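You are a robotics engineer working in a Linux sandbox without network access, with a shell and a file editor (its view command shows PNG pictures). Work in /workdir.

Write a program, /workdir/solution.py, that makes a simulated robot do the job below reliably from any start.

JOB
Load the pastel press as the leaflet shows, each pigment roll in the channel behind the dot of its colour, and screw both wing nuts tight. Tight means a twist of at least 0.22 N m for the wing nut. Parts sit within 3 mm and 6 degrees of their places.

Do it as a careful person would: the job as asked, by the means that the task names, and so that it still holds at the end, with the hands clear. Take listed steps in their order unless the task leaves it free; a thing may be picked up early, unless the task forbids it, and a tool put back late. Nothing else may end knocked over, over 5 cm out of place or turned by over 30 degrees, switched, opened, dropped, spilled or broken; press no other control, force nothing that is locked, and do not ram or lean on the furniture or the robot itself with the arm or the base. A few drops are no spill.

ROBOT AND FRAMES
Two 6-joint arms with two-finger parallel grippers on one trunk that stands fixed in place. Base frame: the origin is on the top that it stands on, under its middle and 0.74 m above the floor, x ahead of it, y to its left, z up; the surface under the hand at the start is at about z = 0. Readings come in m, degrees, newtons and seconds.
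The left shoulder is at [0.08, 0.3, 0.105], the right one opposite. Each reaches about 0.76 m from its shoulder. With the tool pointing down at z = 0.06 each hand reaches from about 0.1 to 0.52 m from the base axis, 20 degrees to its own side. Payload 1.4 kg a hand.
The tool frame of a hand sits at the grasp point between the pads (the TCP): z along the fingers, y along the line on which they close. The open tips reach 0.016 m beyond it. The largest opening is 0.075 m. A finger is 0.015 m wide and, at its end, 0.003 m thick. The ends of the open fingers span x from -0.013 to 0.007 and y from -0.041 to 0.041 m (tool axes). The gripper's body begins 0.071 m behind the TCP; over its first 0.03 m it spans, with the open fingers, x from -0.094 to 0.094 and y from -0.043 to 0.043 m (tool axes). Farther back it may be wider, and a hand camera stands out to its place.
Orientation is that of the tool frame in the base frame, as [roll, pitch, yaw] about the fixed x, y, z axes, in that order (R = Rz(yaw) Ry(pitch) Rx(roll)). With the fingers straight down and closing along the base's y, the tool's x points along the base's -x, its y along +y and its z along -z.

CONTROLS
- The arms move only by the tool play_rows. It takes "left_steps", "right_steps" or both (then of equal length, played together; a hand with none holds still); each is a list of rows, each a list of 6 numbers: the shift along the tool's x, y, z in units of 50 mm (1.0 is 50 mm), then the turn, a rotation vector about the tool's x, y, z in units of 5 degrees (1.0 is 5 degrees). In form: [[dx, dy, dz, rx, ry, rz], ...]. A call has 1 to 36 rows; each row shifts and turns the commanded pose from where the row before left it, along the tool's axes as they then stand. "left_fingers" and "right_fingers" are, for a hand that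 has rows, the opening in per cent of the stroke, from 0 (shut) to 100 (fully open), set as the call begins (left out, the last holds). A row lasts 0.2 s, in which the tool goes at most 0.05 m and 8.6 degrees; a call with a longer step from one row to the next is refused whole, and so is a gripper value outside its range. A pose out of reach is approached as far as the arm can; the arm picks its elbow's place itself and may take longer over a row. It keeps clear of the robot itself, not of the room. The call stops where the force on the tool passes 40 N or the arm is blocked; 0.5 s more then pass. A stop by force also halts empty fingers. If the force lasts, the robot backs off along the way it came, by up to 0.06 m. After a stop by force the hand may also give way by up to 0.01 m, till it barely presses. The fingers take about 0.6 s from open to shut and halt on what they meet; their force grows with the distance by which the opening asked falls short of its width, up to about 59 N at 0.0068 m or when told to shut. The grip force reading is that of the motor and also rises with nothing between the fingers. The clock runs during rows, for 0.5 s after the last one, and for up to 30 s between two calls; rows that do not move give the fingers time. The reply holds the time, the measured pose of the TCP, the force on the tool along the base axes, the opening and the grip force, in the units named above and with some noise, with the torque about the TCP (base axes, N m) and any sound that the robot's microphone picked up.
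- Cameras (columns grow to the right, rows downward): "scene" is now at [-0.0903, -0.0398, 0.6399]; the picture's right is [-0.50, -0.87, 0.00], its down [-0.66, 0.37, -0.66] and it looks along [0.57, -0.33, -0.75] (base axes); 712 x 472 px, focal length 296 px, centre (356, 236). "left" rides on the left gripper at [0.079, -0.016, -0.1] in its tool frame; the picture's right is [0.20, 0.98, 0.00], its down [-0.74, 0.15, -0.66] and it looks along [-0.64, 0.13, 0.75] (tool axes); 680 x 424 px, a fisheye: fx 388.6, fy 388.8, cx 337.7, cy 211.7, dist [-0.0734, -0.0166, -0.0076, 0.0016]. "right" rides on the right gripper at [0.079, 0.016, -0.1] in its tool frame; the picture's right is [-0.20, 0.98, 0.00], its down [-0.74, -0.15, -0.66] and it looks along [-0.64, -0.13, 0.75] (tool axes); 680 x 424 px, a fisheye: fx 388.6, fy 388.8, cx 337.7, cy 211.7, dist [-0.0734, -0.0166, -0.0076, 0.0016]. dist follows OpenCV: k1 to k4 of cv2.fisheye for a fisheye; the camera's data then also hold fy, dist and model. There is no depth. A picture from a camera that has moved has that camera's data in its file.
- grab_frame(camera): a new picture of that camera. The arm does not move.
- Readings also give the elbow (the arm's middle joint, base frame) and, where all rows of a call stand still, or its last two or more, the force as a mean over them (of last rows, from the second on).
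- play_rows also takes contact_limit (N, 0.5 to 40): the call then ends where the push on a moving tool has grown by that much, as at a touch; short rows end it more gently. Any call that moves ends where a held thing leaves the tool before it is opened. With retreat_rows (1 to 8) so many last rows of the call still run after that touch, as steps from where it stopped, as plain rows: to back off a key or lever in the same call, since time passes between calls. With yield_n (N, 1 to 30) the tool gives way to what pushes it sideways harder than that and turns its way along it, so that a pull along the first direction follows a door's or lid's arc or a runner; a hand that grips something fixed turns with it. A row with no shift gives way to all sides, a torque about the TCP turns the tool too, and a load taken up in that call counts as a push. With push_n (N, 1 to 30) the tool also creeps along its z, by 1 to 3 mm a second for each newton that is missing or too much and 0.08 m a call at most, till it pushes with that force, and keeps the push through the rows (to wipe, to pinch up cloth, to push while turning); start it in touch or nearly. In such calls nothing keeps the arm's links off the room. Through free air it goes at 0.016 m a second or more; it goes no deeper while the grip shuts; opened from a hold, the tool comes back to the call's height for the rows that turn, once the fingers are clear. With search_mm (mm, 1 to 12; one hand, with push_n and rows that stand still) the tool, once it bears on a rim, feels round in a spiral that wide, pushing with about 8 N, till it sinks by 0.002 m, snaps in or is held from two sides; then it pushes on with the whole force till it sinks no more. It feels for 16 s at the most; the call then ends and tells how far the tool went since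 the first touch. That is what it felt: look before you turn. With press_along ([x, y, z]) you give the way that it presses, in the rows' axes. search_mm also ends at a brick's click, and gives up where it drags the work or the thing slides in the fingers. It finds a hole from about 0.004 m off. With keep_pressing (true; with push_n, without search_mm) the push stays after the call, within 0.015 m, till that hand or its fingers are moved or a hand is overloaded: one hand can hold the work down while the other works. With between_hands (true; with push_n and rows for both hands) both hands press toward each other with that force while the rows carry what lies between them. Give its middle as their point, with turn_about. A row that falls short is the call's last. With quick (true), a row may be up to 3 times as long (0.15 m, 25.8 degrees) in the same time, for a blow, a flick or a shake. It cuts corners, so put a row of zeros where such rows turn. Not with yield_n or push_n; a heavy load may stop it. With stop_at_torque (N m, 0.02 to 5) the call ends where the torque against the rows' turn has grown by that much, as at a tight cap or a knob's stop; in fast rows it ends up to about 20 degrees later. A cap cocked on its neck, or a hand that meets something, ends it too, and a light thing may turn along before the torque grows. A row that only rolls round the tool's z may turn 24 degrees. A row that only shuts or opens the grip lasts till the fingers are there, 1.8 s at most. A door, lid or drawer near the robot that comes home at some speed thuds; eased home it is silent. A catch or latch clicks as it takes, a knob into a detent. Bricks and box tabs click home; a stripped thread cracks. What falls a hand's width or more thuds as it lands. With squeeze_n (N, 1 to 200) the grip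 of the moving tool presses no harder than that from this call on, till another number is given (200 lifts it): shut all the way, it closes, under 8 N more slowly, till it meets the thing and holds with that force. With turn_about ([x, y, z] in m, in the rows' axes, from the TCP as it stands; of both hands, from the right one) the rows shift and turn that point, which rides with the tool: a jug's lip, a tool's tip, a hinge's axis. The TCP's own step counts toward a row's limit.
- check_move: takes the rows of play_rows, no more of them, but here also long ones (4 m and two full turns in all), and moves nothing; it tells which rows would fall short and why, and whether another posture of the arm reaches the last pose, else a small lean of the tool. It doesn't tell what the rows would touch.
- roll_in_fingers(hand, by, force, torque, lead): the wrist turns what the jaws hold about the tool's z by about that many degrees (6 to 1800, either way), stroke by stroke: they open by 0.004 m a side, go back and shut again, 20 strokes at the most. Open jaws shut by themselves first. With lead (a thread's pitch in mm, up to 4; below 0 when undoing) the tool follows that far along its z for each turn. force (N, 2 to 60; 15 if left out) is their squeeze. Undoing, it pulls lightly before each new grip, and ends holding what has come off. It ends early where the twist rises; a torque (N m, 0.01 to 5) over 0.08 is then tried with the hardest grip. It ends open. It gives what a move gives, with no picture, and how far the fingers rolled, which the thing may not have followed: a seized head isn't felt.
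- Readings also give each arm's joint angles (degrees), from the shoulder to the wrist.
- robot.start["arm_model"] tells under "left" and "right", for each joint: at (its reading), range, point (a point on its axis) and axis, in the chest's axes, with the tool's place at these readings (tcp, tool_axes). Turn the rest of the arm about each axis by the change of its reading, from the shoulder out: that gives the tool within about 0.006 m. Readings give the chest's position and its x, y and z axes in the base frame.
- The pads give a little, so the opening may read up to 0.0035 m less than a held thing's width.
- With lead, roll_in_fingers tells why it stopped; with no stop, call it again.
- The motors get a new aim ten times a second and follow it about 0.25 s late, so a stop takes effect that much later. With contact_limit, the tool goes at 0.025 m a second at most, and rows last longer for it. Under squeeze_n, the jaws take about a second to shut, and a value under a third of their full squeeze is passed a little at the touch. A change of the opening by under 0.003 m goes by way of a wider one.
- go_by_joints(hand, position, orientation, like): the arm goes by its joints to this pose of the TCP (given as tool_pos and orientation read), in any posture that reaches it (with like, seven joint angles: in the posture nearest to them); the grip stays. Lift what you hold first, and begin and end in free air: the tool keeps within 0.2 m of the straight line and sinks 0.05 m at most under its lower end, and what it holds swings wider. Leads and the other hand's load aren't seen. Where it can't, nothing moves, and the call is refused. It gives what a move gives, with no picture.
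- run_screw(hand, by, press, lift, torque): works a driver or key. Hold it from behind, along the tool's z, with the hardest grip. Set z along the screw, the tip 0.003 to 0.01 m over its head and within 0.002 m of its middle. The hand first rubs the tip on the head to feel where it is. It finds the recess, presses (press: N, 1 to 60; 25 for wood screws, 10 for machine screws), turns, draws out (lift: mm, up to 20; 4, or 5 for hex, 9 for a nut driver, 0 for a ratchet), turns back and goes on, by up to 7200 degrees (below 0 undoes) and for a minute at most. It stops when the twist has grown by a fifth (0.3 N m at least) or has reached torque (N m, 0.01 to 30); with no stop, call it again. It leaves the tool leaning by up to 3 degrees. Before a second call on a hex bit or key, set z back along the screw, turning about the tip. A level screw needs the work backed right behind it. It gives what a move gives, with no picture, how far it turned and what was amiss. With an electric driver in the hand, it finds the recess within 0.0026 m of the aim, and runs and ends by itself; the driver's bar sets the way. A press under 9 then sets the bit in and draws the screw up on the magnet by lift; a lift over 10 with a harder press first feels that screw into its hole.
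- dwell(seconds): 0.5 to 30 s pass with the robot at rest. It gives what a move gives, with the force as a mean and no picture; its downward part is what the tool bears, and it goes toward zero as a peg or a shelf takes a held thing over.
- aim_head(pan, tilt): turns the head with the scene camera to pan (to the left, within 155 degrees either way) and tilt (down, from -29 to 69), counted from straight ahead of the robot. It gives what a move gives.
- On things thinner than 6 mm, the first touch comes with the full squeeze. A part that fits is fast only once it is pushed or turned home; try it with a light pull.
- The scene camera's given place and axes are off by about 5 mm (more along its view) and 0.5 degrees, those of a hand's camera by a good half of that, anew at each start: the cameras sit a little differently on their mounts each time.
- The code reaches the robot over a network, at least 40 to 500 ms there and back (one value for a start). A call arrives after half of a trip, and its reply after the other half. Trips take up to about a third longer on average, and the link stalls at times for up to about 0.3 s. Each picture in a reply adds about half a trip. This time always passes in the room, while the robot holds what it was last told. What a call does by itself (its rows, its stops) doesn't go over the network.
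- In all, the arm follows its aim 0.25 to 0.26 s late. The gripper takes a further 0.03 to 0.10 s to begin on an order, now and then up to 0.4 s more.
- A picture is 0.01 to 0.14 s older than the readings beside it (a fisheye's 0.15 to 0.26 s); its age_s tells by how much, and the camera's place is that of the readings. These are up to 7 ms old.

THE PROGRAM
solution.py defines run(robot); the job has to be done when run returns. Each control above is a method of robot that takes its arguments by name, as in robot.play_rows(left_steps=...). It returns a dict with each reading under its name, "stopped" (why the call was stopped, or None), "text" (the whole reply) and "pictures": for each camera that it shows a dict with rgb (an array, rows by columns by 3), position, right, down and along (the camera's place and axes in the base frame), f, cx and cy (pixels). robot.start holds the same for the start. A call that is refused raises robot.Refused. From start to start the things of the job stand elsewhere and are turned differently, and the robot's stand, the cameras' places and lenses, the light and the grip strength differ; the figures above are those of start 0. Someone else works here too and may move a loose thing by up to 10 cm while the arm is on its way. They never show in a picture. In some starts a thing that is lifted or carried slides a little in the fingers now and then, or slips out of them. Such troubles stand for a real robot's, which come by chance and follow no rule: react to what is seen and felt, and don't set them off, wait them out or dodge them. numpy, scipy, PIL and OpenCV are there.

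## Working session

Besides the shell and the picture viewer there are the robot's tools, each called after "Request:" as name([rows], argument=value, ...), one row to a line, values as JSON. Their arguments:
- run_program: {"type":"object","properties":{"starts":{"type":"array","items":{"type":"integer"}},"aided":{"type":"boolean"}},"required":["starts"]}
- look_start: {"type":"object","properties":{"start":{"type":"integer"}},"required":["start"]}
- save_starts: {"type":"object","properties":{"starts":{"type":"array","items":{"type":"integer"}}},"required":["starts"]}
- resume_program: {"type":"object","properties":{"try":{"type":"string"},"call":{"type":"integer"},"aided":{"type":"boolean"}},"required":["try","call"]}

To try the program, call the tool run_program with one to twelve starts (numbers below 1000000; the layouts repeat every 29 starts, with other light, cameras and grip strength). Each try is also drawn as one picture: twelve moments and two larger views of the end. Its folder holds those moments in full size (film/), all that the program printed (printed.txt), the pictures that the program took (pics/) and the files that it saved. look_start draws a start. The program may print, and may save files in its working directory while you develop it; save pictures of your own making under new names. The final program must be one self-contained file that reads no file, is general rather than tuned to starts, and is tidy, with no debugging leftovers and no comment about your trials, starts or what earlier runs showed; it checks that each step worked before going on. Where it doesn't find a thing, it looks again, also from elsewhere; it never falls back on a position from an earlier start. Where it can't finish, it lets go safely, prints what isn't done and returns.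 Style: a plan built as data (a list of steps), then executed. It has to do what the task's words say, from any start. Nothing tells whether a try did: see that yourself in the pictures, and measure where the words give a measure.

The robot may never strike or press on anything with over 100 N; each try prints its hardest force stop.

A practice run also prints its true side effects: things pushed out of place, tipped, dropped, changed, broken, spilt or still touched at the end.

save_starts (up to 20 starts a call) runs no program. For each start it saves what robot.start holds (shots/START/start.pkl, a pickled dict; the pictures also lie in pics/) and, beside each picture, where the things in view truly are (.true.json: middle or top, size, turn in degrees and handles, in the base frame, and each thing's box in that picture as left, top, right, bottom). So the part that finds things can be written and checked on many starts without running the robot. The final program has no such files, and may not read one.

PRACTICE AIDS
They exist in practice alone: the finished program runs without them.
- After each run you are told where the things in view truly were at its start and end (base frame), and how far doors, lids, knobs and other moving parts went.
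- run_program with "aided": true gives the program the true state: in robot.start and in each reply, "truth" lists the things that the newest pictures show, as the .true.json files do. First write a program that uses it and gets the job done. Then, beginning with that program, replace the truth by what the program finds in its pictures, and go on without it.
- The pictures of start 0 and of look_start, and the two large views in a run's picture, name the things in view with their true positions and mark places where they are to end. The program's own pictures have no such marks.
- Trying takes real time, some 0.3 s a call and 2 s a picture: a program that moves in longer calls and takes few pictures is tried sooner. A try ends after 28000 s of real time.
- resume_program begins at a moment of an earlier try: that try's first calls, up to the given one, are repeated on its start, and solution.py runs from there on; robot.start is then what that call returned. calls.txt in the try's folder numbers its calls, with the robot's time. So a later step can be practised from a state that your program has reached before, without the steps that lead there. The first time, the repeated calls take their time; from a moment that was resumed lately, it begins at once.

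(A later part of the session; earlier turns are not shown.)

View /workdir/v/a.png

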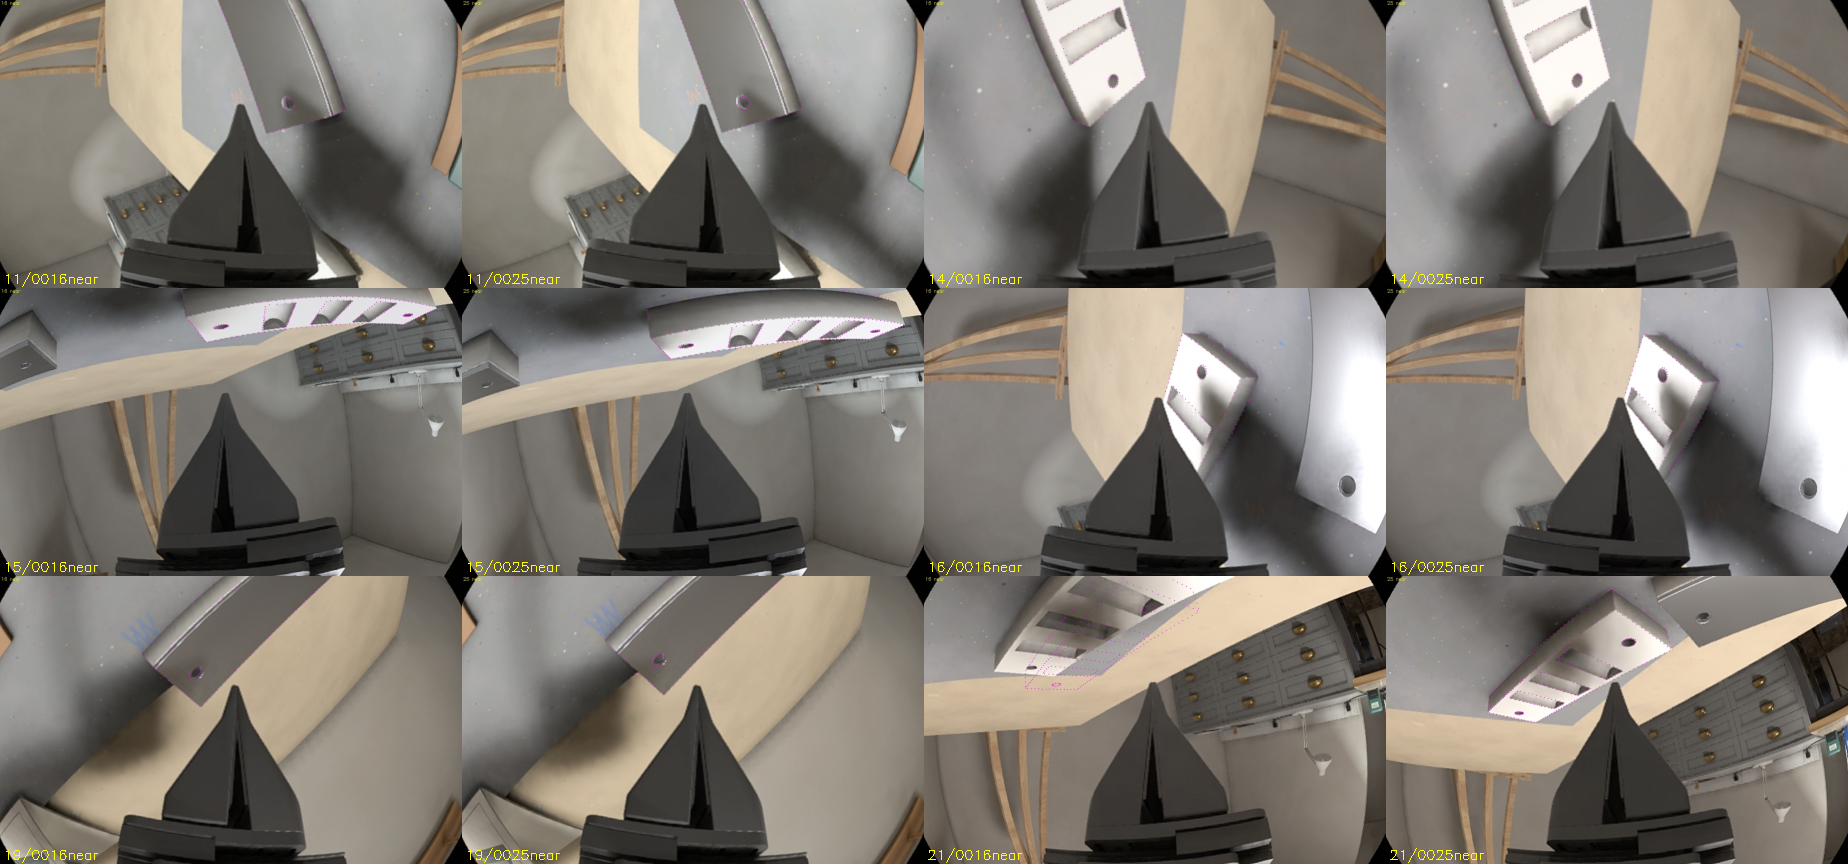

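```bash
cd /workdir; ls; wc -l src/*.py dev/*.py solution.py; nproc; free -g
```

```text
ck
dev
pics
runs
shots
solution.py
src
start0
v
   130 src/00_head.py
    87 src/10_arm.py
   267 src/20_view.py
   128 src/30_shapes.py
    91 src/40_calibration.py
    31 src/45_room.py
   158 src/50_hand.py
   892 dev/_all.py
    22 dev/a.py
    38 dev/ba.py
    36 dev/cal1.py
    29 dev/cal2.py
    25 dev/cam.py
    18 dev/crop.py
    10 dev/dbg.py
    26 dev/dv.py
   109 dev/edge.py
    49 dev/ex.py
    22 dev/fing.py
    33 dev/fing2.py
    36 dev/fing3.py
    52 dev/fing4.py
    50 dev/kin.py
    83 dev/lab.py
    16 dev/lay.py
    29 dev/replay.py
    62 dev/sh.py
    11 dev/sheet.py
    26 solution.py
  2566 total
2
               total        used        free      shared  buff/cache   available
Mem:               3           0           3           0           0           3
Swap:              0           0           0
```

```bash
cd /workdir; cat src/00_head.py src/10_arm.py src/20_view.py
```

```text
"""Load the pastel press: lower mould, three pigment rolls, upper mould, two wing nuts.

The arm's readings are some millimetres and degrees off, so the working hand first calibrates
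itself against the press with its own camera, and every part is placed by what that camera sees.
Lengths are in metres and angles in radians unless a name or a comment says otherwise.
"""
from dataclasses import dataclass
from functools import cache, cached_property

import cv2
import numpy as np
from scipy.optimize import least_squares
from scipy.spatial.transform import Rotation

MM = 0.001
DEG = np.pi / 180
UP = np.array([0.0, 0.0, 1.0])


class Trouble(Exception):
    """A step did not work."""


# ------------------------------------------------------------------------------------ geometry

def rotation(vector):
    return cv2.Rodrigues(np.asarray(vector, float))[0]


def rotation_vector(R):
    w = np.array([R[2, 1] - R[1, 2], R[0, 2] - R[2, 0], R[1, 0] - R[0, 1]]) / 2
    sine = np.linalg.norm(w)
    angle = np.arctan2(sine, (np.trace(R) - 1) / 2)
    if angle > 3.1:
        return cv2.Rodrigues(R)[0].ravel()
    return w * (angle / sine if sine > 1e-9 else 1.0)


def about_x(angle):
    c, s = np.cos(angle), np.sin(angle)
    return np.array([[1, 0, 0], [0, c, -s], [0, s, c]])


def about_y(angle):
    c, s = np.cos(angle), np.sin(angle)
    return np.array([[c, 0, s], [0, 1, 0], [-s, 0, c]])


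def about_z(angle):
    c, s = np.cos(angle), np.sin(angle)
    return np.array([[c, -s, 0], [s, c, 0], [0, 0, 1]])


def pose(R=None, p=(0, 0, 0)):
    T = np.eye(4)
    if R is not None:
        T[:3, :3] = R
    T[:3, 3] = p
    return T


def flat_pose(x, y, yaw, z=0.0):
    return pose(about_z(yaw), (x, y, z))


def shift(x=0.0, y=0.0, z=0.0):
    return pose(None, (x, y, z))


def inverse(T):
    return pose(T[:3, :3].T, -T[:3, :3].T @ T[:3, 3])


def apply(T, points):
    return np.asarray(points, float) @ T[:3, :3].T + T[:3, 3]


def twist(six):
    """The pose of a shift (first three numbers) and a rotation vector (last three)."""
    return pose(rotation(six[3:]), six[:3])


def untwist(T):
    return np.concatenate([T[:3, 3], rotation_vector(T[:3, :3])])


def between(A, B, part):
    return A @ twist(untwist(inverse(A) @ B) * part)


def raised(T, height):
    return shift(z=height) @ T


def squared_up(M):
    u, _, vt = np.linalg.svd(np.asarray(M, float))
    return u @ vt


def unit(v):
    v = np.asarray(v, float)
    return v / (np.linalg.norm(v, axis=-1, keepdims=True) + 1e-12)


def cross(a, b):
    return np.array([a[1] * b[2] - a[2] * b[1], a[2] * b[0] - a[0] * b[2], a[0] * b[1] - a[1] * b[0]])


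def wrap(angle, period=2 * np.pi):
    return (angle + period / 2) % period - period / 2


def yaw_of(T):
    return np.arctan2(T[1, 0], T[0, 0])


def tilt_of(T):
    return np.arccos(np.clip(T[2, 2], -1, 1))


def spread(shifts_mm, turns_deg):
    """The covariance of a pose with these standard deviations along and about its axes."""
    return np.diag(np.concatenate([np.multiply(shifts_mm, MM), np.multiply(turns_deg, DEG)]) ** 2)


def pointing(heading, lean=0.0, roll=0.0):
    """Tool axes: fingers down but leaning towards `heading`, then rolled about themselves."""
    return about_z(heading) @ about_y(-lean) @ np.diag([-1.0, 1.0, -1.0]) @ about_z(roll)


# ---------------------------------------------------------------------------------- kinematics

class Arm:
    """The six joints of one arm, from the robot's own model of it."""

    JOINTS = [0, 1, 3, 4, 5, 6]
    MARGIN = np.array([3, 3, 8, 3, 6, 3]) * DEG

    def __init__(self, start, side):
        model, chest = start["arm_model"][side], np.array(start["chest position"])
        self.rest = np.array(model["at"])[self.JOINTS] * DEG
        self.low, self.high = np.array(model["range"])[self.JOINTS].T * DEG
        self.points = np.array(model["point"])[self.JOINTS] + chest
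        self.axes = unit(np.array(model["axis"])[self.JOINTS])
        self.rest_tool = pose(squared_up(np.array(model["tool_axes"]).T), model["tcp"] + chest)
        self.skews = [np.cross(np.eye(3), axis) for axis in self.axes]
        self.foot = self.points[0, :2]

        p, a = self.points, self.axes
        wrist = p[5] + a[5] * (a[5] @ (p[4] - p[5]))
        self.wrist = apply(inverse(self.rest_tool), wrist)
        _, heading, out, side_axis, ahead, below = self._wrist_axes(self.rest_tool)
        self.shoulder = np.array([(p[1] - p[0]) @ out, p[1, 2]])
        self.upper_arm = np.linalg.norm(np.cross(p[2] - p[1], side_axis))
        self.forearm = np.linalg.norm(np.cross(p[3] - p[2], side_axis))
        self.wrist_link = np.array([(wrist - p[3]) @ ahead, (wrist - p[3]) @ below])
        own_axes = [UP, side_axis, side_axis, side_axis, ahead, self.rest_tool[:3, 2]]
        self.signs = np.sign([axis @ own for axis, own in zip(a, own_axes)])
        self.rest_angles = self._angles(self.rest_tool)[0]

    def _wrist_axes(self, tool):
        wrist = apply(tool, self.wrist)
        heading = np.arctan2(wrist[1] - self.foot[1], wrist[0] - self.foot[0])
        out = np.array([np.cos(heading), np.sin(heading), 0.0])
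        side_axis = np.array([-out[1], out[0], 0.0])
        ahead = unit(cross(tool[:3, 2], side_axis))
        return wrist, heading, out, side_axis, ahead, cross(side_axis, ahead)

    def _angles(self, tool):
        wrist, heading, out, _, ahead, below = self._wrist_axes(tool)
        end = wrist - self.wrist_link[0] * ahead - self.wrist_link[1] * below
        r, z = (end[:2] - self.foot) @ out[:2] - self.shoulder[0], end[2] - self.shoulder[1]
        a, b, span = self.upper_arm, self.forearm, np.hypot(r, z)
        elbow = np.arccos(np.clip((span ** 2 - a * a - b * b) / (2 * a * b), -1, 1))
        shoulder = np.arctan2(-z, r) - np.arctan2(b * np.sin(elbow), a + b * np.cos(elbow))
        pitch = np.arctan2(-ahead[2], ahead @ out)
        back, along = -tool[:3, 0], tool[:3, 2]
        sway = np.arctan2(cross(below, along) @ ahead, below @ along)
        roll = np.arctan2(cross(ahead, back) @ along, ahead @ back)
        angles = np.array([heading, shoulder, elbow, pitch - shoulder - elbow, sway, roll])
        return angles, max(0.0, span - a - b)

    def solve(self, tool):
        """The joint angles for a tool pose, and by how much the arm is too short for it."""
        angles, short = self._angles(tool)
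        return self.rest + self.signs * wrap(angles - self.rest_angles), short

    def chain(self, q):
        """The tool pose at these joint angles, and each joint's place and axis."""
        R, t, places, axes = np.eye(3), np.zeros(3), [], []
        for point, axis, K, turn in zip(self.points, self.axes, self.skews, q - self.rest):
            places.append(R @ point + t)
            axes.append(R @ axis)
            step = np.eye(3) + np.sin(turn) * K + (1 - np.cos(turn)) * K @ K
            t = t + R @ (point - step @ point)
            R = R @ step
        return pose(R, t) @ self.rest_tool, np.array(places), np.array(axes)

    def tool(self, q):
        return self.chain(q)[0]

    def weight_torques(self, q):
        """Roughly what each joint bears of the arm's own weight, in N m."""
        tool, p, axes = self.chain(q)
        masses = [(1, 1.4, (p[1] + p[2]) / 2), (2, 1.0, (p[2] + p[3]) / 2), (3, 0.4, p[4]),
                  (5, 0.9, apply(tool, (-0.04, 0, -0.11)))]
        torques = np.zeros(6)
        for last, mass, centre in masses:
            lever = centre - p[:last + 1]
            torques[:last + 1] -= 9.81 * mass * (axes[:last + 1, 0] * lever[:, 1] - axes[:last + 1, 1] * lever[:, 0])
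        return torques

    def room(self, q):
        """How far the joints are from their usable ends; below zero when one is beyond."""
        return float(np.min(np.minimum(q - self.low, self.high - q) - self.MARGIN))


# -------------------------------------------------------------------------------------- vision

class View:
    """One picture with its lens, the camera's pose and a mask of what the robot hides."""

    def __init__(self, picture):
        self.rgb = np.asarray(picture["rgb"])
        self.height, self.width = self.rgb.shape[:2]
        axes = np.array([picture["right"], picture["down"], picture["along"]]).T
        self.read_pose = pose(squared_up(axes), picture["position"])
        self.pose = self.read_pose
        self.focal = np.array([picture["f"], picture.get("fy", picture["f"])])
        self.centre = np.array([picture["cx"], picture["cy"]])
        self.lens = picture.get("dist")
        self.hidden = np.zeros((self.height, self.width), bool)
        self.blocks = []
        red, green, blue = np.moveaxis(self.rgb.astype(np.float32), 2, 0)
        self.channels = np.dstack([red + green + blue, 4 * (red - green), 1.5 * (red + green) - 3 * blue])

    def _bent(self, angle):
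        square, k = angle * angle, self.lens
        return angle * (1 + square * (k[0] + square * (k[1] + square * (k[2] + square * k[3]))))

    def pixels(self, points):
        """Where points, given in the camera's axes, show in the picture."""
        p = np.asarray(points, float)
        if self.lens is None:
            return p[..., :2] / np.maximum(p[..., 2:], 1e-3) * self.focal + self.centre
        radius = np.hypot(p[..., 0], p[..., 1]) + 1e-12
        angle = np.minimum(np.arctan2(radius, p[..., 2]), 1.25)
        return p[..., :2] * (self._bent(angle) / radius)[..., None] * self.focal + self.centre

    def project(self, points):
        return self.pixels(apply(inverse(self.pose), points))

    def rays(self, pixels):
        """The directions of pixels, in the camera's axes."""
        m = (np.asarray(pixels, float) - self.centre) / self.focal
        if self.lens is None:
            return unit(np.concatenate([m, np.ones_like(m[..., :1])], -1))
        radius, table = np.linalg.norm(m, axis=-1) + 1e-12, np.linspace(0, 1.25, 400)
        angle = np.interp(radius, self._bent(table), table)
        return np.concatenate([m * (np.sin(angle) / radius)[..., None], np.cos(angle)[..., None]], -1)

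    def on_plane(self, pixels, height):
        ray = self.rays(pixels) @ self.pose[:3, :3].T
        return self.pose[:3, 3] + ray * (height - self.pose[2, 3]) / np.minimum(ray[..., 2:], -1e-3)

    def shows(self, pixels, border=3):
        u, v = pixels[..., 0], pixels[..., 1]
        inside = (u > border) & (u < self.width - 1 - border) & (v > border) & (v < self.height - 1 - border)
        rows = np.clip(np.rint(v), 0, self.height - 1).astype(int)
        columns = np.clip(np.rint(u), 0, self.width - 1).astype(int)
        return inside & ~self.hidden[rows, columns]

    def sample(self, pixels, image=None, smooth=cv2.INTER_LINEAR):
        image = self.channels if image is None else image
        grid = np.asarray(pixels, np.float32).reshape(len(pixels), -1, 2)
        found = cv2.remap(image, grid, None, smooth, borderMode=cv2.BORDER_REPLICATE)
        return found.reshape(pixels.shape[:-1] + image.shape[2:])

    def nearest_edges(self, pixels, normals, reach, signs):
        """For each pixel, the offset along its normal of the best edge near it, and its contrast."""
        steps = np.arange(-reach - 1.5, reach + 1.51, 0.5)
        tangents = normals[:, ::-1] * (1, -1)
        grid = (pixels[:, None, None] + steps[:, None, None] * normals[:, None, None]
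                + np.array([-1.0, 0.0, 1.0])[:, None] * tangents[:, None, None])
        profile = self.sample(grid, smooth=cv2.INTER_CUBIC).mean(2)
        profile /= (profile[..., 0].mean(1) + 30)[:, None, None]
        slope, steps = (profile[:, 4:] - profile[:, :-4]) / 2, steps[2:-2]
        signed = np.maximum(np.einsum("nsc,nc->ns", slope, signs), 0)
        size = np.where(signs.any(1)[:, None], signed, np.linalg.norm(slope, axis=2))
        peaks = (size[:, 1:-1] > size[:, :-2]) & (size[:, 1:-1] >= size[:, 2:])
        merit = np.sqrt(size[:, 1:-1]) * peaks * np.exp(-2 * (steps[1:-1] / reach) ** 2)
        n, k = np.arange(len(pixels)), merit.argmax(1) + 1
        before, top, after = size[n, k - 1], size[n, k], size[n, k + 1]
        nudge = np.clip((before - after) / np.minimum(before - 2 * top + after, -1e-9), -1, 1)
        return steps[k] + nudge / 4, top * (merit.max(1) > 0)

    @cached_property
    def edge_distances(self):
        """For each of eight directions, every pixel's distance from an edge that runs that way."""
        soft = cv2.GaussianBlur(self.channels, (0, 0), 1.0)
        light = soft[..., :1] + 30
        dx, dy = (cv2.Sobel(soft, cv2.CV_32F, *order, scale=0.125) / light for order in ((1, 0), (0, 1)))
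        angle = np.arctan2(2 * (dx * dy).sum(2), (dx * dx - dy * dy).sum(2)) / 2
        size = np.sqrt((dx * dx + dy * dy).sum(2)) * 1000
        edges = cv2.Canny((size * np.cos(angle)).astype(np.int16), (size * np.sin(angle)).astype(np.int16),
                          15, 35, L2gradient=True) > 0
        near = [edges & ~self.hidden & (np.abs(wrap(angle - k * np.pi / 8, np.pi)) < 20 * DEG) for k in range(8)]
        return np.dstack([cv2.distanceTransform((~m).astype(np.uint8), cv2.DIST_L2, 3) for m in near])


class Outline:
    """Points on the edges of a thing, in mm and in its own axes, as seen from one place.

    `inside` gives the colour change expected on stepping across an edge to its left as seen from
    the camera, in the view's three channels; without it any change will do.
    """

    def __init__(self):
        self.parts = []

    def add(self, points, tangents, keep=True, inside=(0, 0, 0)):
        points = np.asarray(points, float)
        rows = np.hstack([points * MM, np.broadcast_to(unit(tangents), points.shape),
                          np.broadcast_to(unit(inside), points.shape)])
        self.parts.append(rows[np.broadcast_to(keep, len(points))])

    def line(self, a, b, step=4.0, **options):
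        a, b = np.array(a, float), np.array(b, float)
        count = max(1, round(np.linalg.norm(b - a) / step))
        self.add(a + (np.arange(count) + 0.5)[:, None] / count * (b - a), b - a, **options)

    def arc(self, centre, radius, count=16, middle=0.0, span=2 * np.pi, **options):
        angle = middle + ((np.arange(count) + 0.5) / count - 0.5) * span
        c, s, zero = np.cos(angle), np.sin(angle), np.zeros(count)
        self.add(np.add(centre, radius * np.stack([c, s, zero], 1)), np.stack([-s, c, zero], 1), **options)

    def column(self, eye, x, y, radius, bottom, top, step=3.0, **options):
        """The two sides of an upright cylinder; returns the direction from it to the eye."""
        facing = np.arctan2(eye[1] - y, eye[0] - x)
        distance = np.hypot(eye[0] - x, eye[1] - y)
        if distance > 3 * radius:
            for way in (1, -1):
                angle = facing + way * np.arccos(radius / distance)
                foot = (x + radius * np.cos(angle), y + radius * np.sin(angle))
                ends = [(*foot, bottom), (*foot, top)][::way]
                self.line(*ends, step, **options)
        return facing

    def rim(self, eye, x0, x1, y0, y1, z, step=4.0, which="all", sides=(0, 1, 2, 3), **options):
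        """A level rectangle: all sides, those that face the eye ("near") or the others ("far")."""
        corners = [(x0, y0, z), (x1, y0, z), (x1, y1, z), (x0, y1, z)]
        near = [eye[1] < y0, eye[0] > x1, eye[1] > y1, eye[0] < x0]
        for i in sides:
            if which == "all" or near[i] == (which == "near"):
                self.line(corners[i], corners[(i + 1) % 4], step, **options)

    def silhouette(self, eye, bodies, step=2.0, **options):
        """The outer edge of some convex bodies together, each given by its corners."""
        ahead = unit(-eye)
        right = unit(cross(ahead, np.eye(3)[np.abs(ahead).argmin()]))

        def flat(points):
            local = (points - eye) @ np.array([right, cross(ahead, right), ahead]).T
            return (1000 * local[:, :2] / local[:, 2:]).astype(np.float32)
        hulls = [body[cv2.convexHull(flat(body), clockwise=True, returnPoints=False).ravel()] for body in bodies]
        for hull in hulls:
            sides = np.roll(hull, -1, 0) - hull
            lengths = np.linalg.norm(np.cross(sides, ahead), axis=1) + 1e-9
            ends = np.cumsum(lengths)
            marks = np.arange(step / 2, ends[-1], step)
            side = np.searchsorted(ends, marks)
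            points = hull[side] + sides[side] * (1 - (ends[side] - marks) / lengths[side])[:, None]
            keep = np.ones(len(points), bool)
            for other in (flat(other) for other in hulls if other is not hull):
                along, to = unit(np.roll(other, -1, 0) - other), flat(points)[:, None] - other
                keep &= (along[:, 0] * to[..., 1] - along[:, 1] * to[..., 0]).max(1) > 3
            self.add(points, sides[side], keep, **options)

    def behind(self, eye, low, high):
        """Drop the points so far that a box hides."""
        rows = self.rows()
        self.parts = [rows[~box_hides(eye * MM, rows[:, :3], np.multiply(low, MM), np.multiply(high, MM))]]

    def rows(self):
        return np.vstack(self.parts) if self.parts else np.zeros((0, 9))


def box_hides(eye, points, low, high):
    ray = points - eye
    ray = np.where(np.abs(ray) < 1e-9, 1e-9, ray)
    a, b = (low - eye) / ray, (high - eye) / ray
    enters, leaves = np.minimum(a, b).max(1), np.maximum(a, b).min(1)
    return (enters < leaves) & (leaves > 0) & (enters < 1 - 0.5 * MM / np.linalg.norm(ray, axis=1))


def seen_edges(view, shape, place):
    """The points of a shape at `place` that the view shows: points, pixels, normals, signs."""
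    relative = inverse(view.pose) @ place
    rows = shape(inverse(relative)[:3, 3] / MM).rows()
    points = rows[:, :3]
    in_camera = apply(relative, points)
    pixels = view.pixels(in_camera)
    keep = (in_camera[:, 2] > 0.02) & view.shows(pixels)
    for frame, low, high in view.blocks:
        into = inverse(frame)
        keep &= ~box_hides(apply(into, view.pose[:3, 3]), apply(into @ place, points), low, high)
    along = unit(view.pixels(apply(relative, points + 0.2 * MM * rows[:, 3:6])) - pixels)
    return points[keep], pixels[keep], along[keep, ::-1] * (1, -1), rows[keep, 6:]


@dataclass
class Fit:
    """A pose found in a picture, what the picture says about it, and how well the edges agree."""
    place: np.ndarray
    information: np.ndarray
    share: float = 0.0
    count: int = 0
    score: float = -np.inf

    def noise(self):
        """The covariance of the pose, allowing for errors that neighbouring edge points share."""
        vague = np.linalg.inv(spread([100] * 3, [30] * 3))
        return 4 * np.linalg.inv(self.information + vague) + spread([0.1] * 3, [0.04] * 3)


def fit_edges(view, shape, expected, doubt, start=None, reaches=(8, 5, 3, 2, 2)):
    """Move a shape from `start` onto the picture's edges, held near `expected` by the covariance."""
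    place = expected if start is None else start
    stiffness = np.linalg.inv(doubt)
    to_camera = inverse(view.pose)
    for reach in reaches:
        points, pixels, normals, signs = seen_edges(view, shape, place)
        if len(points) < 8:
            return Fit(expected, np.zeros((6, 6)))
        offsets, contrast = view.nearest_edges(pixels, normals, reach, signs)
        targets = pixels + offsets[:, None] * normals
        trust = np.clip((contrast - 0.015) / 0.08, 0, 1)
        for _ in range(3):
            relative = to_camera @ place
            in_camera = apply(relative, points)
            here = view.pixels(in_camera)
            moved = view.pixels(in_camera[:, None] + 1e-5 * relative[:3, :3].T)
            slope = np.einsum("nkc,nc->nk", moved - here[:, None], normals) / 1e-5
            jacobian = np.hstack([slope, np.cross(points, slope)])
            miss = ((here - targets) * normals).sum(1)
            weight = trust / (1 + (miss / (0.25 * reach)) ** 2) / (0.35 * reach) ** 2
            information = jacobian.T @ (jacobian * weight[:, None])
            away = untwist(inverse(expected) @ place)
            pull = jacobian.T @ (weight * miss) + stiffness @ away
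            place = place @ twist(-np.linalg.solve(information + stiffness, pull))
    agree = (contrast > 0.025) * np.exp(-(miss / 0.9) ** 2)
    return Fit(place, information, float(agree.mean()), len(points), float(agree.sum() - away @ stiffness @ away / 2))


def rough_scores(view, rows, expected, twists, tolerance):
    """How well outline points lie on edges, for many small moves away from a pose at once."""
    relative = inverse(view.pose) @ expected
    turns = relative[:3, :3] @ Rotation.from_rotvec(twists[:, 3:]).as_matrix()
    points = rows[:, :3] @ turns.transpose(0, 2, 1) + apply(relative, twists[:, :3])[:, None]
    pixels = view.pixels(points)
    along = view.pixels(points + MM * rows[:, 3:6] @ turns.transpose(0, 2, 1)) - pixels
    way = np.rint(np.arctan2(-along[..., 0], along[..., 1]) * 8 / np.pi).astype(int) % 8
    u, v = np.moveaxis(np.clip(np.rint(pixels), 0, (view.width - 1, view.height - 1)).astype(int), 2, 0)
    closeness = np.maximum(0, 1 - view.edge_distances[v, u, way] / tolerance)
    return np.where(view.shows(pixels), closeness, 0.25).mean(1)


def search_edges(view, shape, expected, doubt, draws=1500, tries=5):
    """Scatter poses as the covariance allows, close in on the best and fit the most promising."""
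    random, root = np.random.default_rng(0), np.linalg.cholesky(doubt)
    rows = shape(apply(inverse(expected), view.pose[:3, 3]) / MM).rows()
    rows = rows[random.permutation(len(rows))[:90]]
    twists = random.normal(size=(draws, 6)) @ root.T
    for tolerance, scatter in ((14, 0.25), (8, 0.1), (5, 0.04)):
        best = twists[np.argsort(-rough_scores(view, rows, expected, twists, tolerance))[:draws // 30]]
        twists = np.vstack([best, np.repeat(best, 15, 0) + scatter * random.normal(size=(15 * len(best), 6)) @ root.T])
    starts = [np.zeros(6)]
    for draw in twists[np.argsort(-rough_scores(view, rows, expected, twists, 4))]:
        if len(starts) < tries and all(np.linalg.norm(np.linalg.solve(root, draw - s)) > 0.8 for s in starts):
            starts.append(draw)
    fits = [fit_edges(view, shape, expected, doubt, expected @ twist(start)) for start in starts]
    return max(fits, key=lambda fit: fit.score)
```

```bash
cd /workdir; cat src/30_shapes.py src/40_calibration.py src/45_room.py
```

```text
# -------------------------------------------------------------------------------------- shapes
# Outlines are in mm. The press's axes: origin on the table midway between the studs, x along them
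# towards the tray. A mould's and a nut's: origin in the middle of the underside, x lengthwise.

BOARD_TOP = 10.0 * MM
BED_TOP = 23.4 * MM
STUD_X = 69.0 * MM
STUD_TOP = 74.0 * MM
CHANNEL_PITCH = 34.5 * MM
DOT_Y = -41.7 * MM
MOULD_LENGTH, MOULD_WIDTH = 166.0 * MM, 58.0 * MM
LOWER_HEIGHT, UPPER_HEIGHT = 18.0 * MM, 20.0 * MM
ROLL_RADIUS, ROLL_LENGTH = 8.0 * MM, 45.0 * MM
DARKER, LIGHTER = (-1, 0, 0), (1, 0, 0)

# The corners of one finger, outwards from its pad: the tip's outer, inner and back corner, the
# kink and the shoulder on its outer side, and a point far up the pad's back edge.
FINGER = np.array([(6.4, 2.7, 15.5), (5.4, 0.2, 15.7), (-6.1, -0.2, 14.2),
                   (6.5, 7.5, -12.1), (6.4, 20.9, -44.1), (-41.9, 1.65, -25.9)])


def fingers_outline(opening):
    def shape(eye):
        outline = Outline()
        for way in (1, -1):
            outer, inner, back, kink, shoulder, heel = (FINGER + (0, opening / MM / 2, 0)) * (1, way, 1)
            edges = [(kink, shoulder, 4), (outer, kink, 4), (inner, outer, 1), (back, inner, 3), (heel, back, 4)]
            for a, b, step in edges:
                outline.line(*(b, a)[::way], step, inside=DARKER)
        return outline
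    return shape


def fingers_mask(view, tool, opening):
    """What the fingers, their carriers and the lens's rim hide in a hand's picture."""
    mask = np.zeros(view.hidden.shape, np.uint8)
    base = np.array([(7, 26, -52), (7, 25, -72), (7, -2, -72), (-50, -1, -60)])
    parts = [FINGER[:4], np.vstack([FINGER[2:], base])]
    for way in (1, -1):
        for part in parts:
            corners = (part + (0, opening / MM / 2, 0)) * (1, way, 1) * MM
            edges = corners[:, None, None] + np.linspace(0, 1, 7)[:, None] * (corners[:, None] - corners[:, None, None])
            for a in view.project(apply(tool, edges.reshape(-1, 3))).reshape(len(corners), -1, 2):
                cv2.fillConvexPoly(mask, cv2.convexHull(a.astype(np.int32)), 1)
    carrier = np.stack([np.full(9, 9.0), np.linspace(-65, 65, 9), np.full(9, -64.0)], 1) * MM
    line = view.project(apply(tool, carrier))
    cv2.fillPoly(mask, [np.vstack([line, (line[-1, 0], 500), (line[0, 0], 500)]).astype(np.int32)], 1)
    rows, columns = np.mgrid[:view.height, :view.width]
    return (cv2.dilate(mask, np.ones((7, 7), np.uint8)) > 0) | (np.hypot(columns - view.centre[0], rows - view.centre[1]) > 350)


def press_outline(eye):
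    """The bed with its dots and studs, and the four cleats round it."""
    outline, top = Outline(), BED_TOP / MM
    outline.rim(eye, -95, 95, -52, 40, top, which="far")
    for x in (-CHANNEL_PITCH, 0, CHANNEL_PITCH):
        outline.arc((x / MM, DOT_Y / MM, top), 7.1, 20)
    outline.rim(eye, -60.6, 60.6, -67.3, -53, 18, 5, sides=(0, 1, 3))
    outline.rim(eye, -60.6, 60.6, 41, 55.3, 18, 5, sides=(1, 2, 3))
    outline.rim(eye, 96, 110.8, -52.5, 40.5, 18, 5, sides=(0, 1, 2))
    outline.rim(eye, -110.8, -96, -52.5, 40.5, 18, 5, sides=(0, 2, 3))
    outline.behind(eye, (-95, -52, 10), (95, 40, top - 0.1))
    studs = (-STUD_X / MM, STUD_X / MM)
    for x in studs:
        outline.behind(eye, (x - 5, -5, 20), (x + 5, 5, 76))
    for x in studs:
        facing = outline.column(eye, x, 0, 4.0, 27, 71)
        outline.arc((x, 0, top), 4.0, 5, facing, 2.0)
        outline.arc((x, 0, STUD_TOP / MM), 3.1, 5, facing + np.pi, 2.0)
    return outline


def slab_outline(eye, height):
    outline, a, b = Outline(), MOULD_LENGTH / MM / 2, MOULD_WIDTH / MM / 2
    outline.rim(eye, -a, a, -b, b, 0, which="near")
    outline.rim(eye, -a, a, -b, b, height, which="far")
    for x in (-a, a):
        for y in (-b, b):
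            if eye[0] / x > 1 or eye[1] / y > 1:
                outline.line((x, y, 0), (x, y, height))
    return outline, (-a, a, -b, b)


def lower_outline(eye):
    top = LOWER_HEIGHT / MM
    outline, sides = slab_outline(eye, top)
    outline.rim(eye, *sides, top, which="near", inside=LIGHTER)
    for x in (-STUD_X, STUD_X):
        outline.arc((x / MM, 0, top), 4.2, inside=DARKER)
    for x in np.array([-1, 0, 1]) * CHANNEL_PITCH / MM:
        outline.rim(eye, x - 8.4, x + 8.4, -23.7, 23.7, top, inside=DARKER)
    return outline


def upper_outline(eye):
    top = UPPER_HEIGHT / MM
    outline, sides = slab_outline(eye, top)
    outline.rim(eye, *sides, top - 2, which="near")
    for x in (-STUD_X, STUD_X):
        outline.arc((x / MM, 0, top), 4.4)
    return outline


def ring(radius, z):
    angles = np.arange(24) * np.pi / 12
    return np.stack([radius * np.cos(angles), radius * np.sin(angles), np.full(24, z)], 1)


WING = np.array([(x, y, z) for x, z in ((7, 2.2), (20.4, 9.4), (20.5, 22.3), (17.9, 24.9), (12.5, 24.6), (7, 10))
                 for y in (-1.8, 1.8)])
NUT_BODIES = [np.vstack([ring(8.8, 0), ring(8.8, 10.9)]), WING, WING * (-1, 1, 1)]
ROLL_BODY = np.vstack([ring(6.5, -22.5), ring(7.9, -20.5), ring(7.9, 20.5), ring(6.5, 22.5)])[:, [0, 2, 1]]


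def nut_outline(eye):
    outline = Outline()
    outline.silhouette(eye, NUT_BODIES, 1.5, inside=(0, 0, 1))
    return outline


def roll_outline(colour):
    def shape(eye):
        outline = Outline()
        outline.silhouette(eye, [ROLL_BODY], 2.0, inside={"red": (0, 1, 0), "yellow": (0, -0.3, 1), "blue": (0, -0.3, -1)}[colour])
        return outline
    return shape


# --------------------------------------------------------------------------------- calibration

class Calibration:
    """What lies between an arm's readings and the truth: a Kalman filter fed by views of the press.

    Each joint has an offset, a slope, a flex under weight, some play and a part that wanders as the
    arm moves. The camera's seat on the hand and the place of the press are estimated with them.
    """

    OFFSET, SLOPE, FLEX, PLAY, WANDER, SEAT = (slice(i, i + 6) for i in range(0, 36, 6))
    PRESS = slice(36, 39)
    WANDERING = np.array([0.07, 0.12, 0.12, 0.15, 0.12, 0.12]) * DEG

    def __init__(self, arm, mount, press, q):
        self.arm, self.mount, self.first_press = arm, mount, press
        self.q, self.way = q, np.zeros(6)
        self.home, self.home_torques = q, arm.weight_torques(q)
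        self.state = np.zeros(39)
        self.state[self.PLAY] = -np.array([0.17, 0.05, 0.05, 0.05, 0.05, 0.05]) * DEG
        self.doubt = np.diag(np.concatenate([
            np.array([1.0, 2, 2, 2.5, 2.5, 2.5]) * DEG, np.full(6, 0.3 * DEG), np.full(6, 0.4 * DEG),
            np.full(6, 0.06 * DEG), self.WANDERING, np.full(3, 3 * MM), np.full(3, 0.25 * DEG),
            [10 * MM, 10 * MM, 1.5 * DEG]]) ** 2)

    def follow(self, q):
        """Take note of a new reading of the joints."""
        moved = q - self.q
        kept = np.exp(-(np.linalg.norm(moved) + 0.2 * DEG) / (40 * DEG))
        self.state[self.WANDER] *= kept
        self.doubt[self.WANDER] *= kept
        self.doubt[:, self.WANDER] *= kept
        self.shake(np.sqrt(1 - kept ** 2))
        self.q, self.way = q, np.clip(self.way + moved / (0.15 * DEG), -1, 1)

    def shake(self, amount):
        self.doubt[self.WANDER, self.WANDER] += np.diag((amount * self.WANDERING) ** 2)

    def _terms(self, q, way):
        return np.stack([np.ones(6), q - self.home, self.arm.weight_torques(q) - self.home_torques, way, np.ones(6)])

    def error(self, q, way):
        """True joint angles minus read ones."""
        return (self._terms(q, way) * self.state[:30].reshape(5, 6)).sum(0)

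    def tool(self):
        return self.arm.tool(self.q + self.error(self.q, self.way))

    def seat(self):
        return twist(self.state[self.SEAT]) @ self.mount

    def camera(self):
        return self.tool() @ self.seat()

    def press(self):
        return self.first_press @ flat_pose(*self.state[self.PRESS])

    def _slopes(self, place):
        """How a thing at `place` seems to move, in its own axes, with each part of the state."""
        tool, points, axes = self.arm.chain(self.q + self.error(self.q, self.way))
        R, p = place[:3, :3], place[:3, 3]

        def turns(about, at):
            return np.vstack([R.T @ np.cross(about, p - at).T, R.T @ about.T])
        joints = turns(axes, points)
        shifts = np.vstack([R.T @ tool[:3, :3], np.zeros((3, 3))])
        return np.hstack([-joints * term for term in self._terms(self.q, self.way)]
                         + [-shifts, -turns(tool[:3, :3].T, tool[:3, 3]), np.eye(6)[:, [0, 1, 5]]])

    def press_doubt(self):
        slopes = self._slopes(self.press())
        return slopes @ self.doubt @ slopes.T

    def _update(self, slopes, miss, noise, before):
        gain = self.doubt @ slopes.T @ np.linalg.inv(slopes @ self.doubt @ slopes.T + noise)
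        self.state = before + gain @ (miss + slopes @ (self.state - before))
        return gain

    def see_press(self, in_camera, noise):
        before = self.state.copy()
        for _ in range(3):
            slopes = self._slopes(self.press())
            gain = self._update(slopes, untwist(inverse(self.press()) @ self.camera() @ in_camera), noise, before)
        self.doubt = self.doubt - gain @ slopes @ self.doubt
        self.doubt = (self.doubt + self.doubt.T) / 2

    def see_fingers(self, in_camera, noise):
        slopes = -np.eye(39)[self.SEAT]
        gain = self._update(slopes, untwist(self.seat() @ in_camera), noise, self.state.copy())
        self.doubt = self.doubt - gain @ slopes @ self.doubt


# ---------------------------------------------------------------------------------- clearances

def balls(a, b, radius):
    """A row of touching balls from one point to another: x, y, z and radius of each."""
    count = 2 + int(np.linalg.norm(np.subtract(b, a)) / (1.5 * radius))
    return np.column_stack([np.linspace(a, b, count), np.full(count, radius)])


@cache
def hand_balls(side, opening_mm):
    """The gripper and its camera as balls in the tool's axes."""
    camera = (86, 17 if side == "right" else -17, -108)
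    parts = [balls((-15, 0, -125), camera, 8), [(*camera, 22)], balls((-44, 0, -105), (-44, 0, -175), 32)]
    parts += [balls((-8, y, -76), (-82, y, -76), 15) for y in (-29, 0, 29)]
    for z, back, radius in ((13.5, -6.5, 2), (9, -11, 2.2), (3, -16, 2.6), (-4, -22, 3), (-12, -30, 4),
                            (-22, -38, 6), (-33, -52, 8), (-45, -80, 11), (-58, -100, 13)):
        for y in (opening_mm / 2 + radius, -opening_mm / 2 - radius):
            parts.append(balls((6.4 - radius, y, z), (back + radius, y, z), radius))
    return np.vstack(parts) * MM


def box_planes(place, low, high):
    normals = np.vstack([np.eye(3), -np.eye(3)]) @ place[:3, :3].T
    return np.column_stack([normals, -normals @ place[:3, 3] - np.concatenate([high, np.negative(low)])])


def distances(planes, spheres):
    """How far each solid, given by six planes, is at least from the nearest of some balls."""
    return ((planes[..., :3] @ spheres[:, :3].T + planes[..., 3:]).max(-2) - spheres[:, 3]).min(-1)
```

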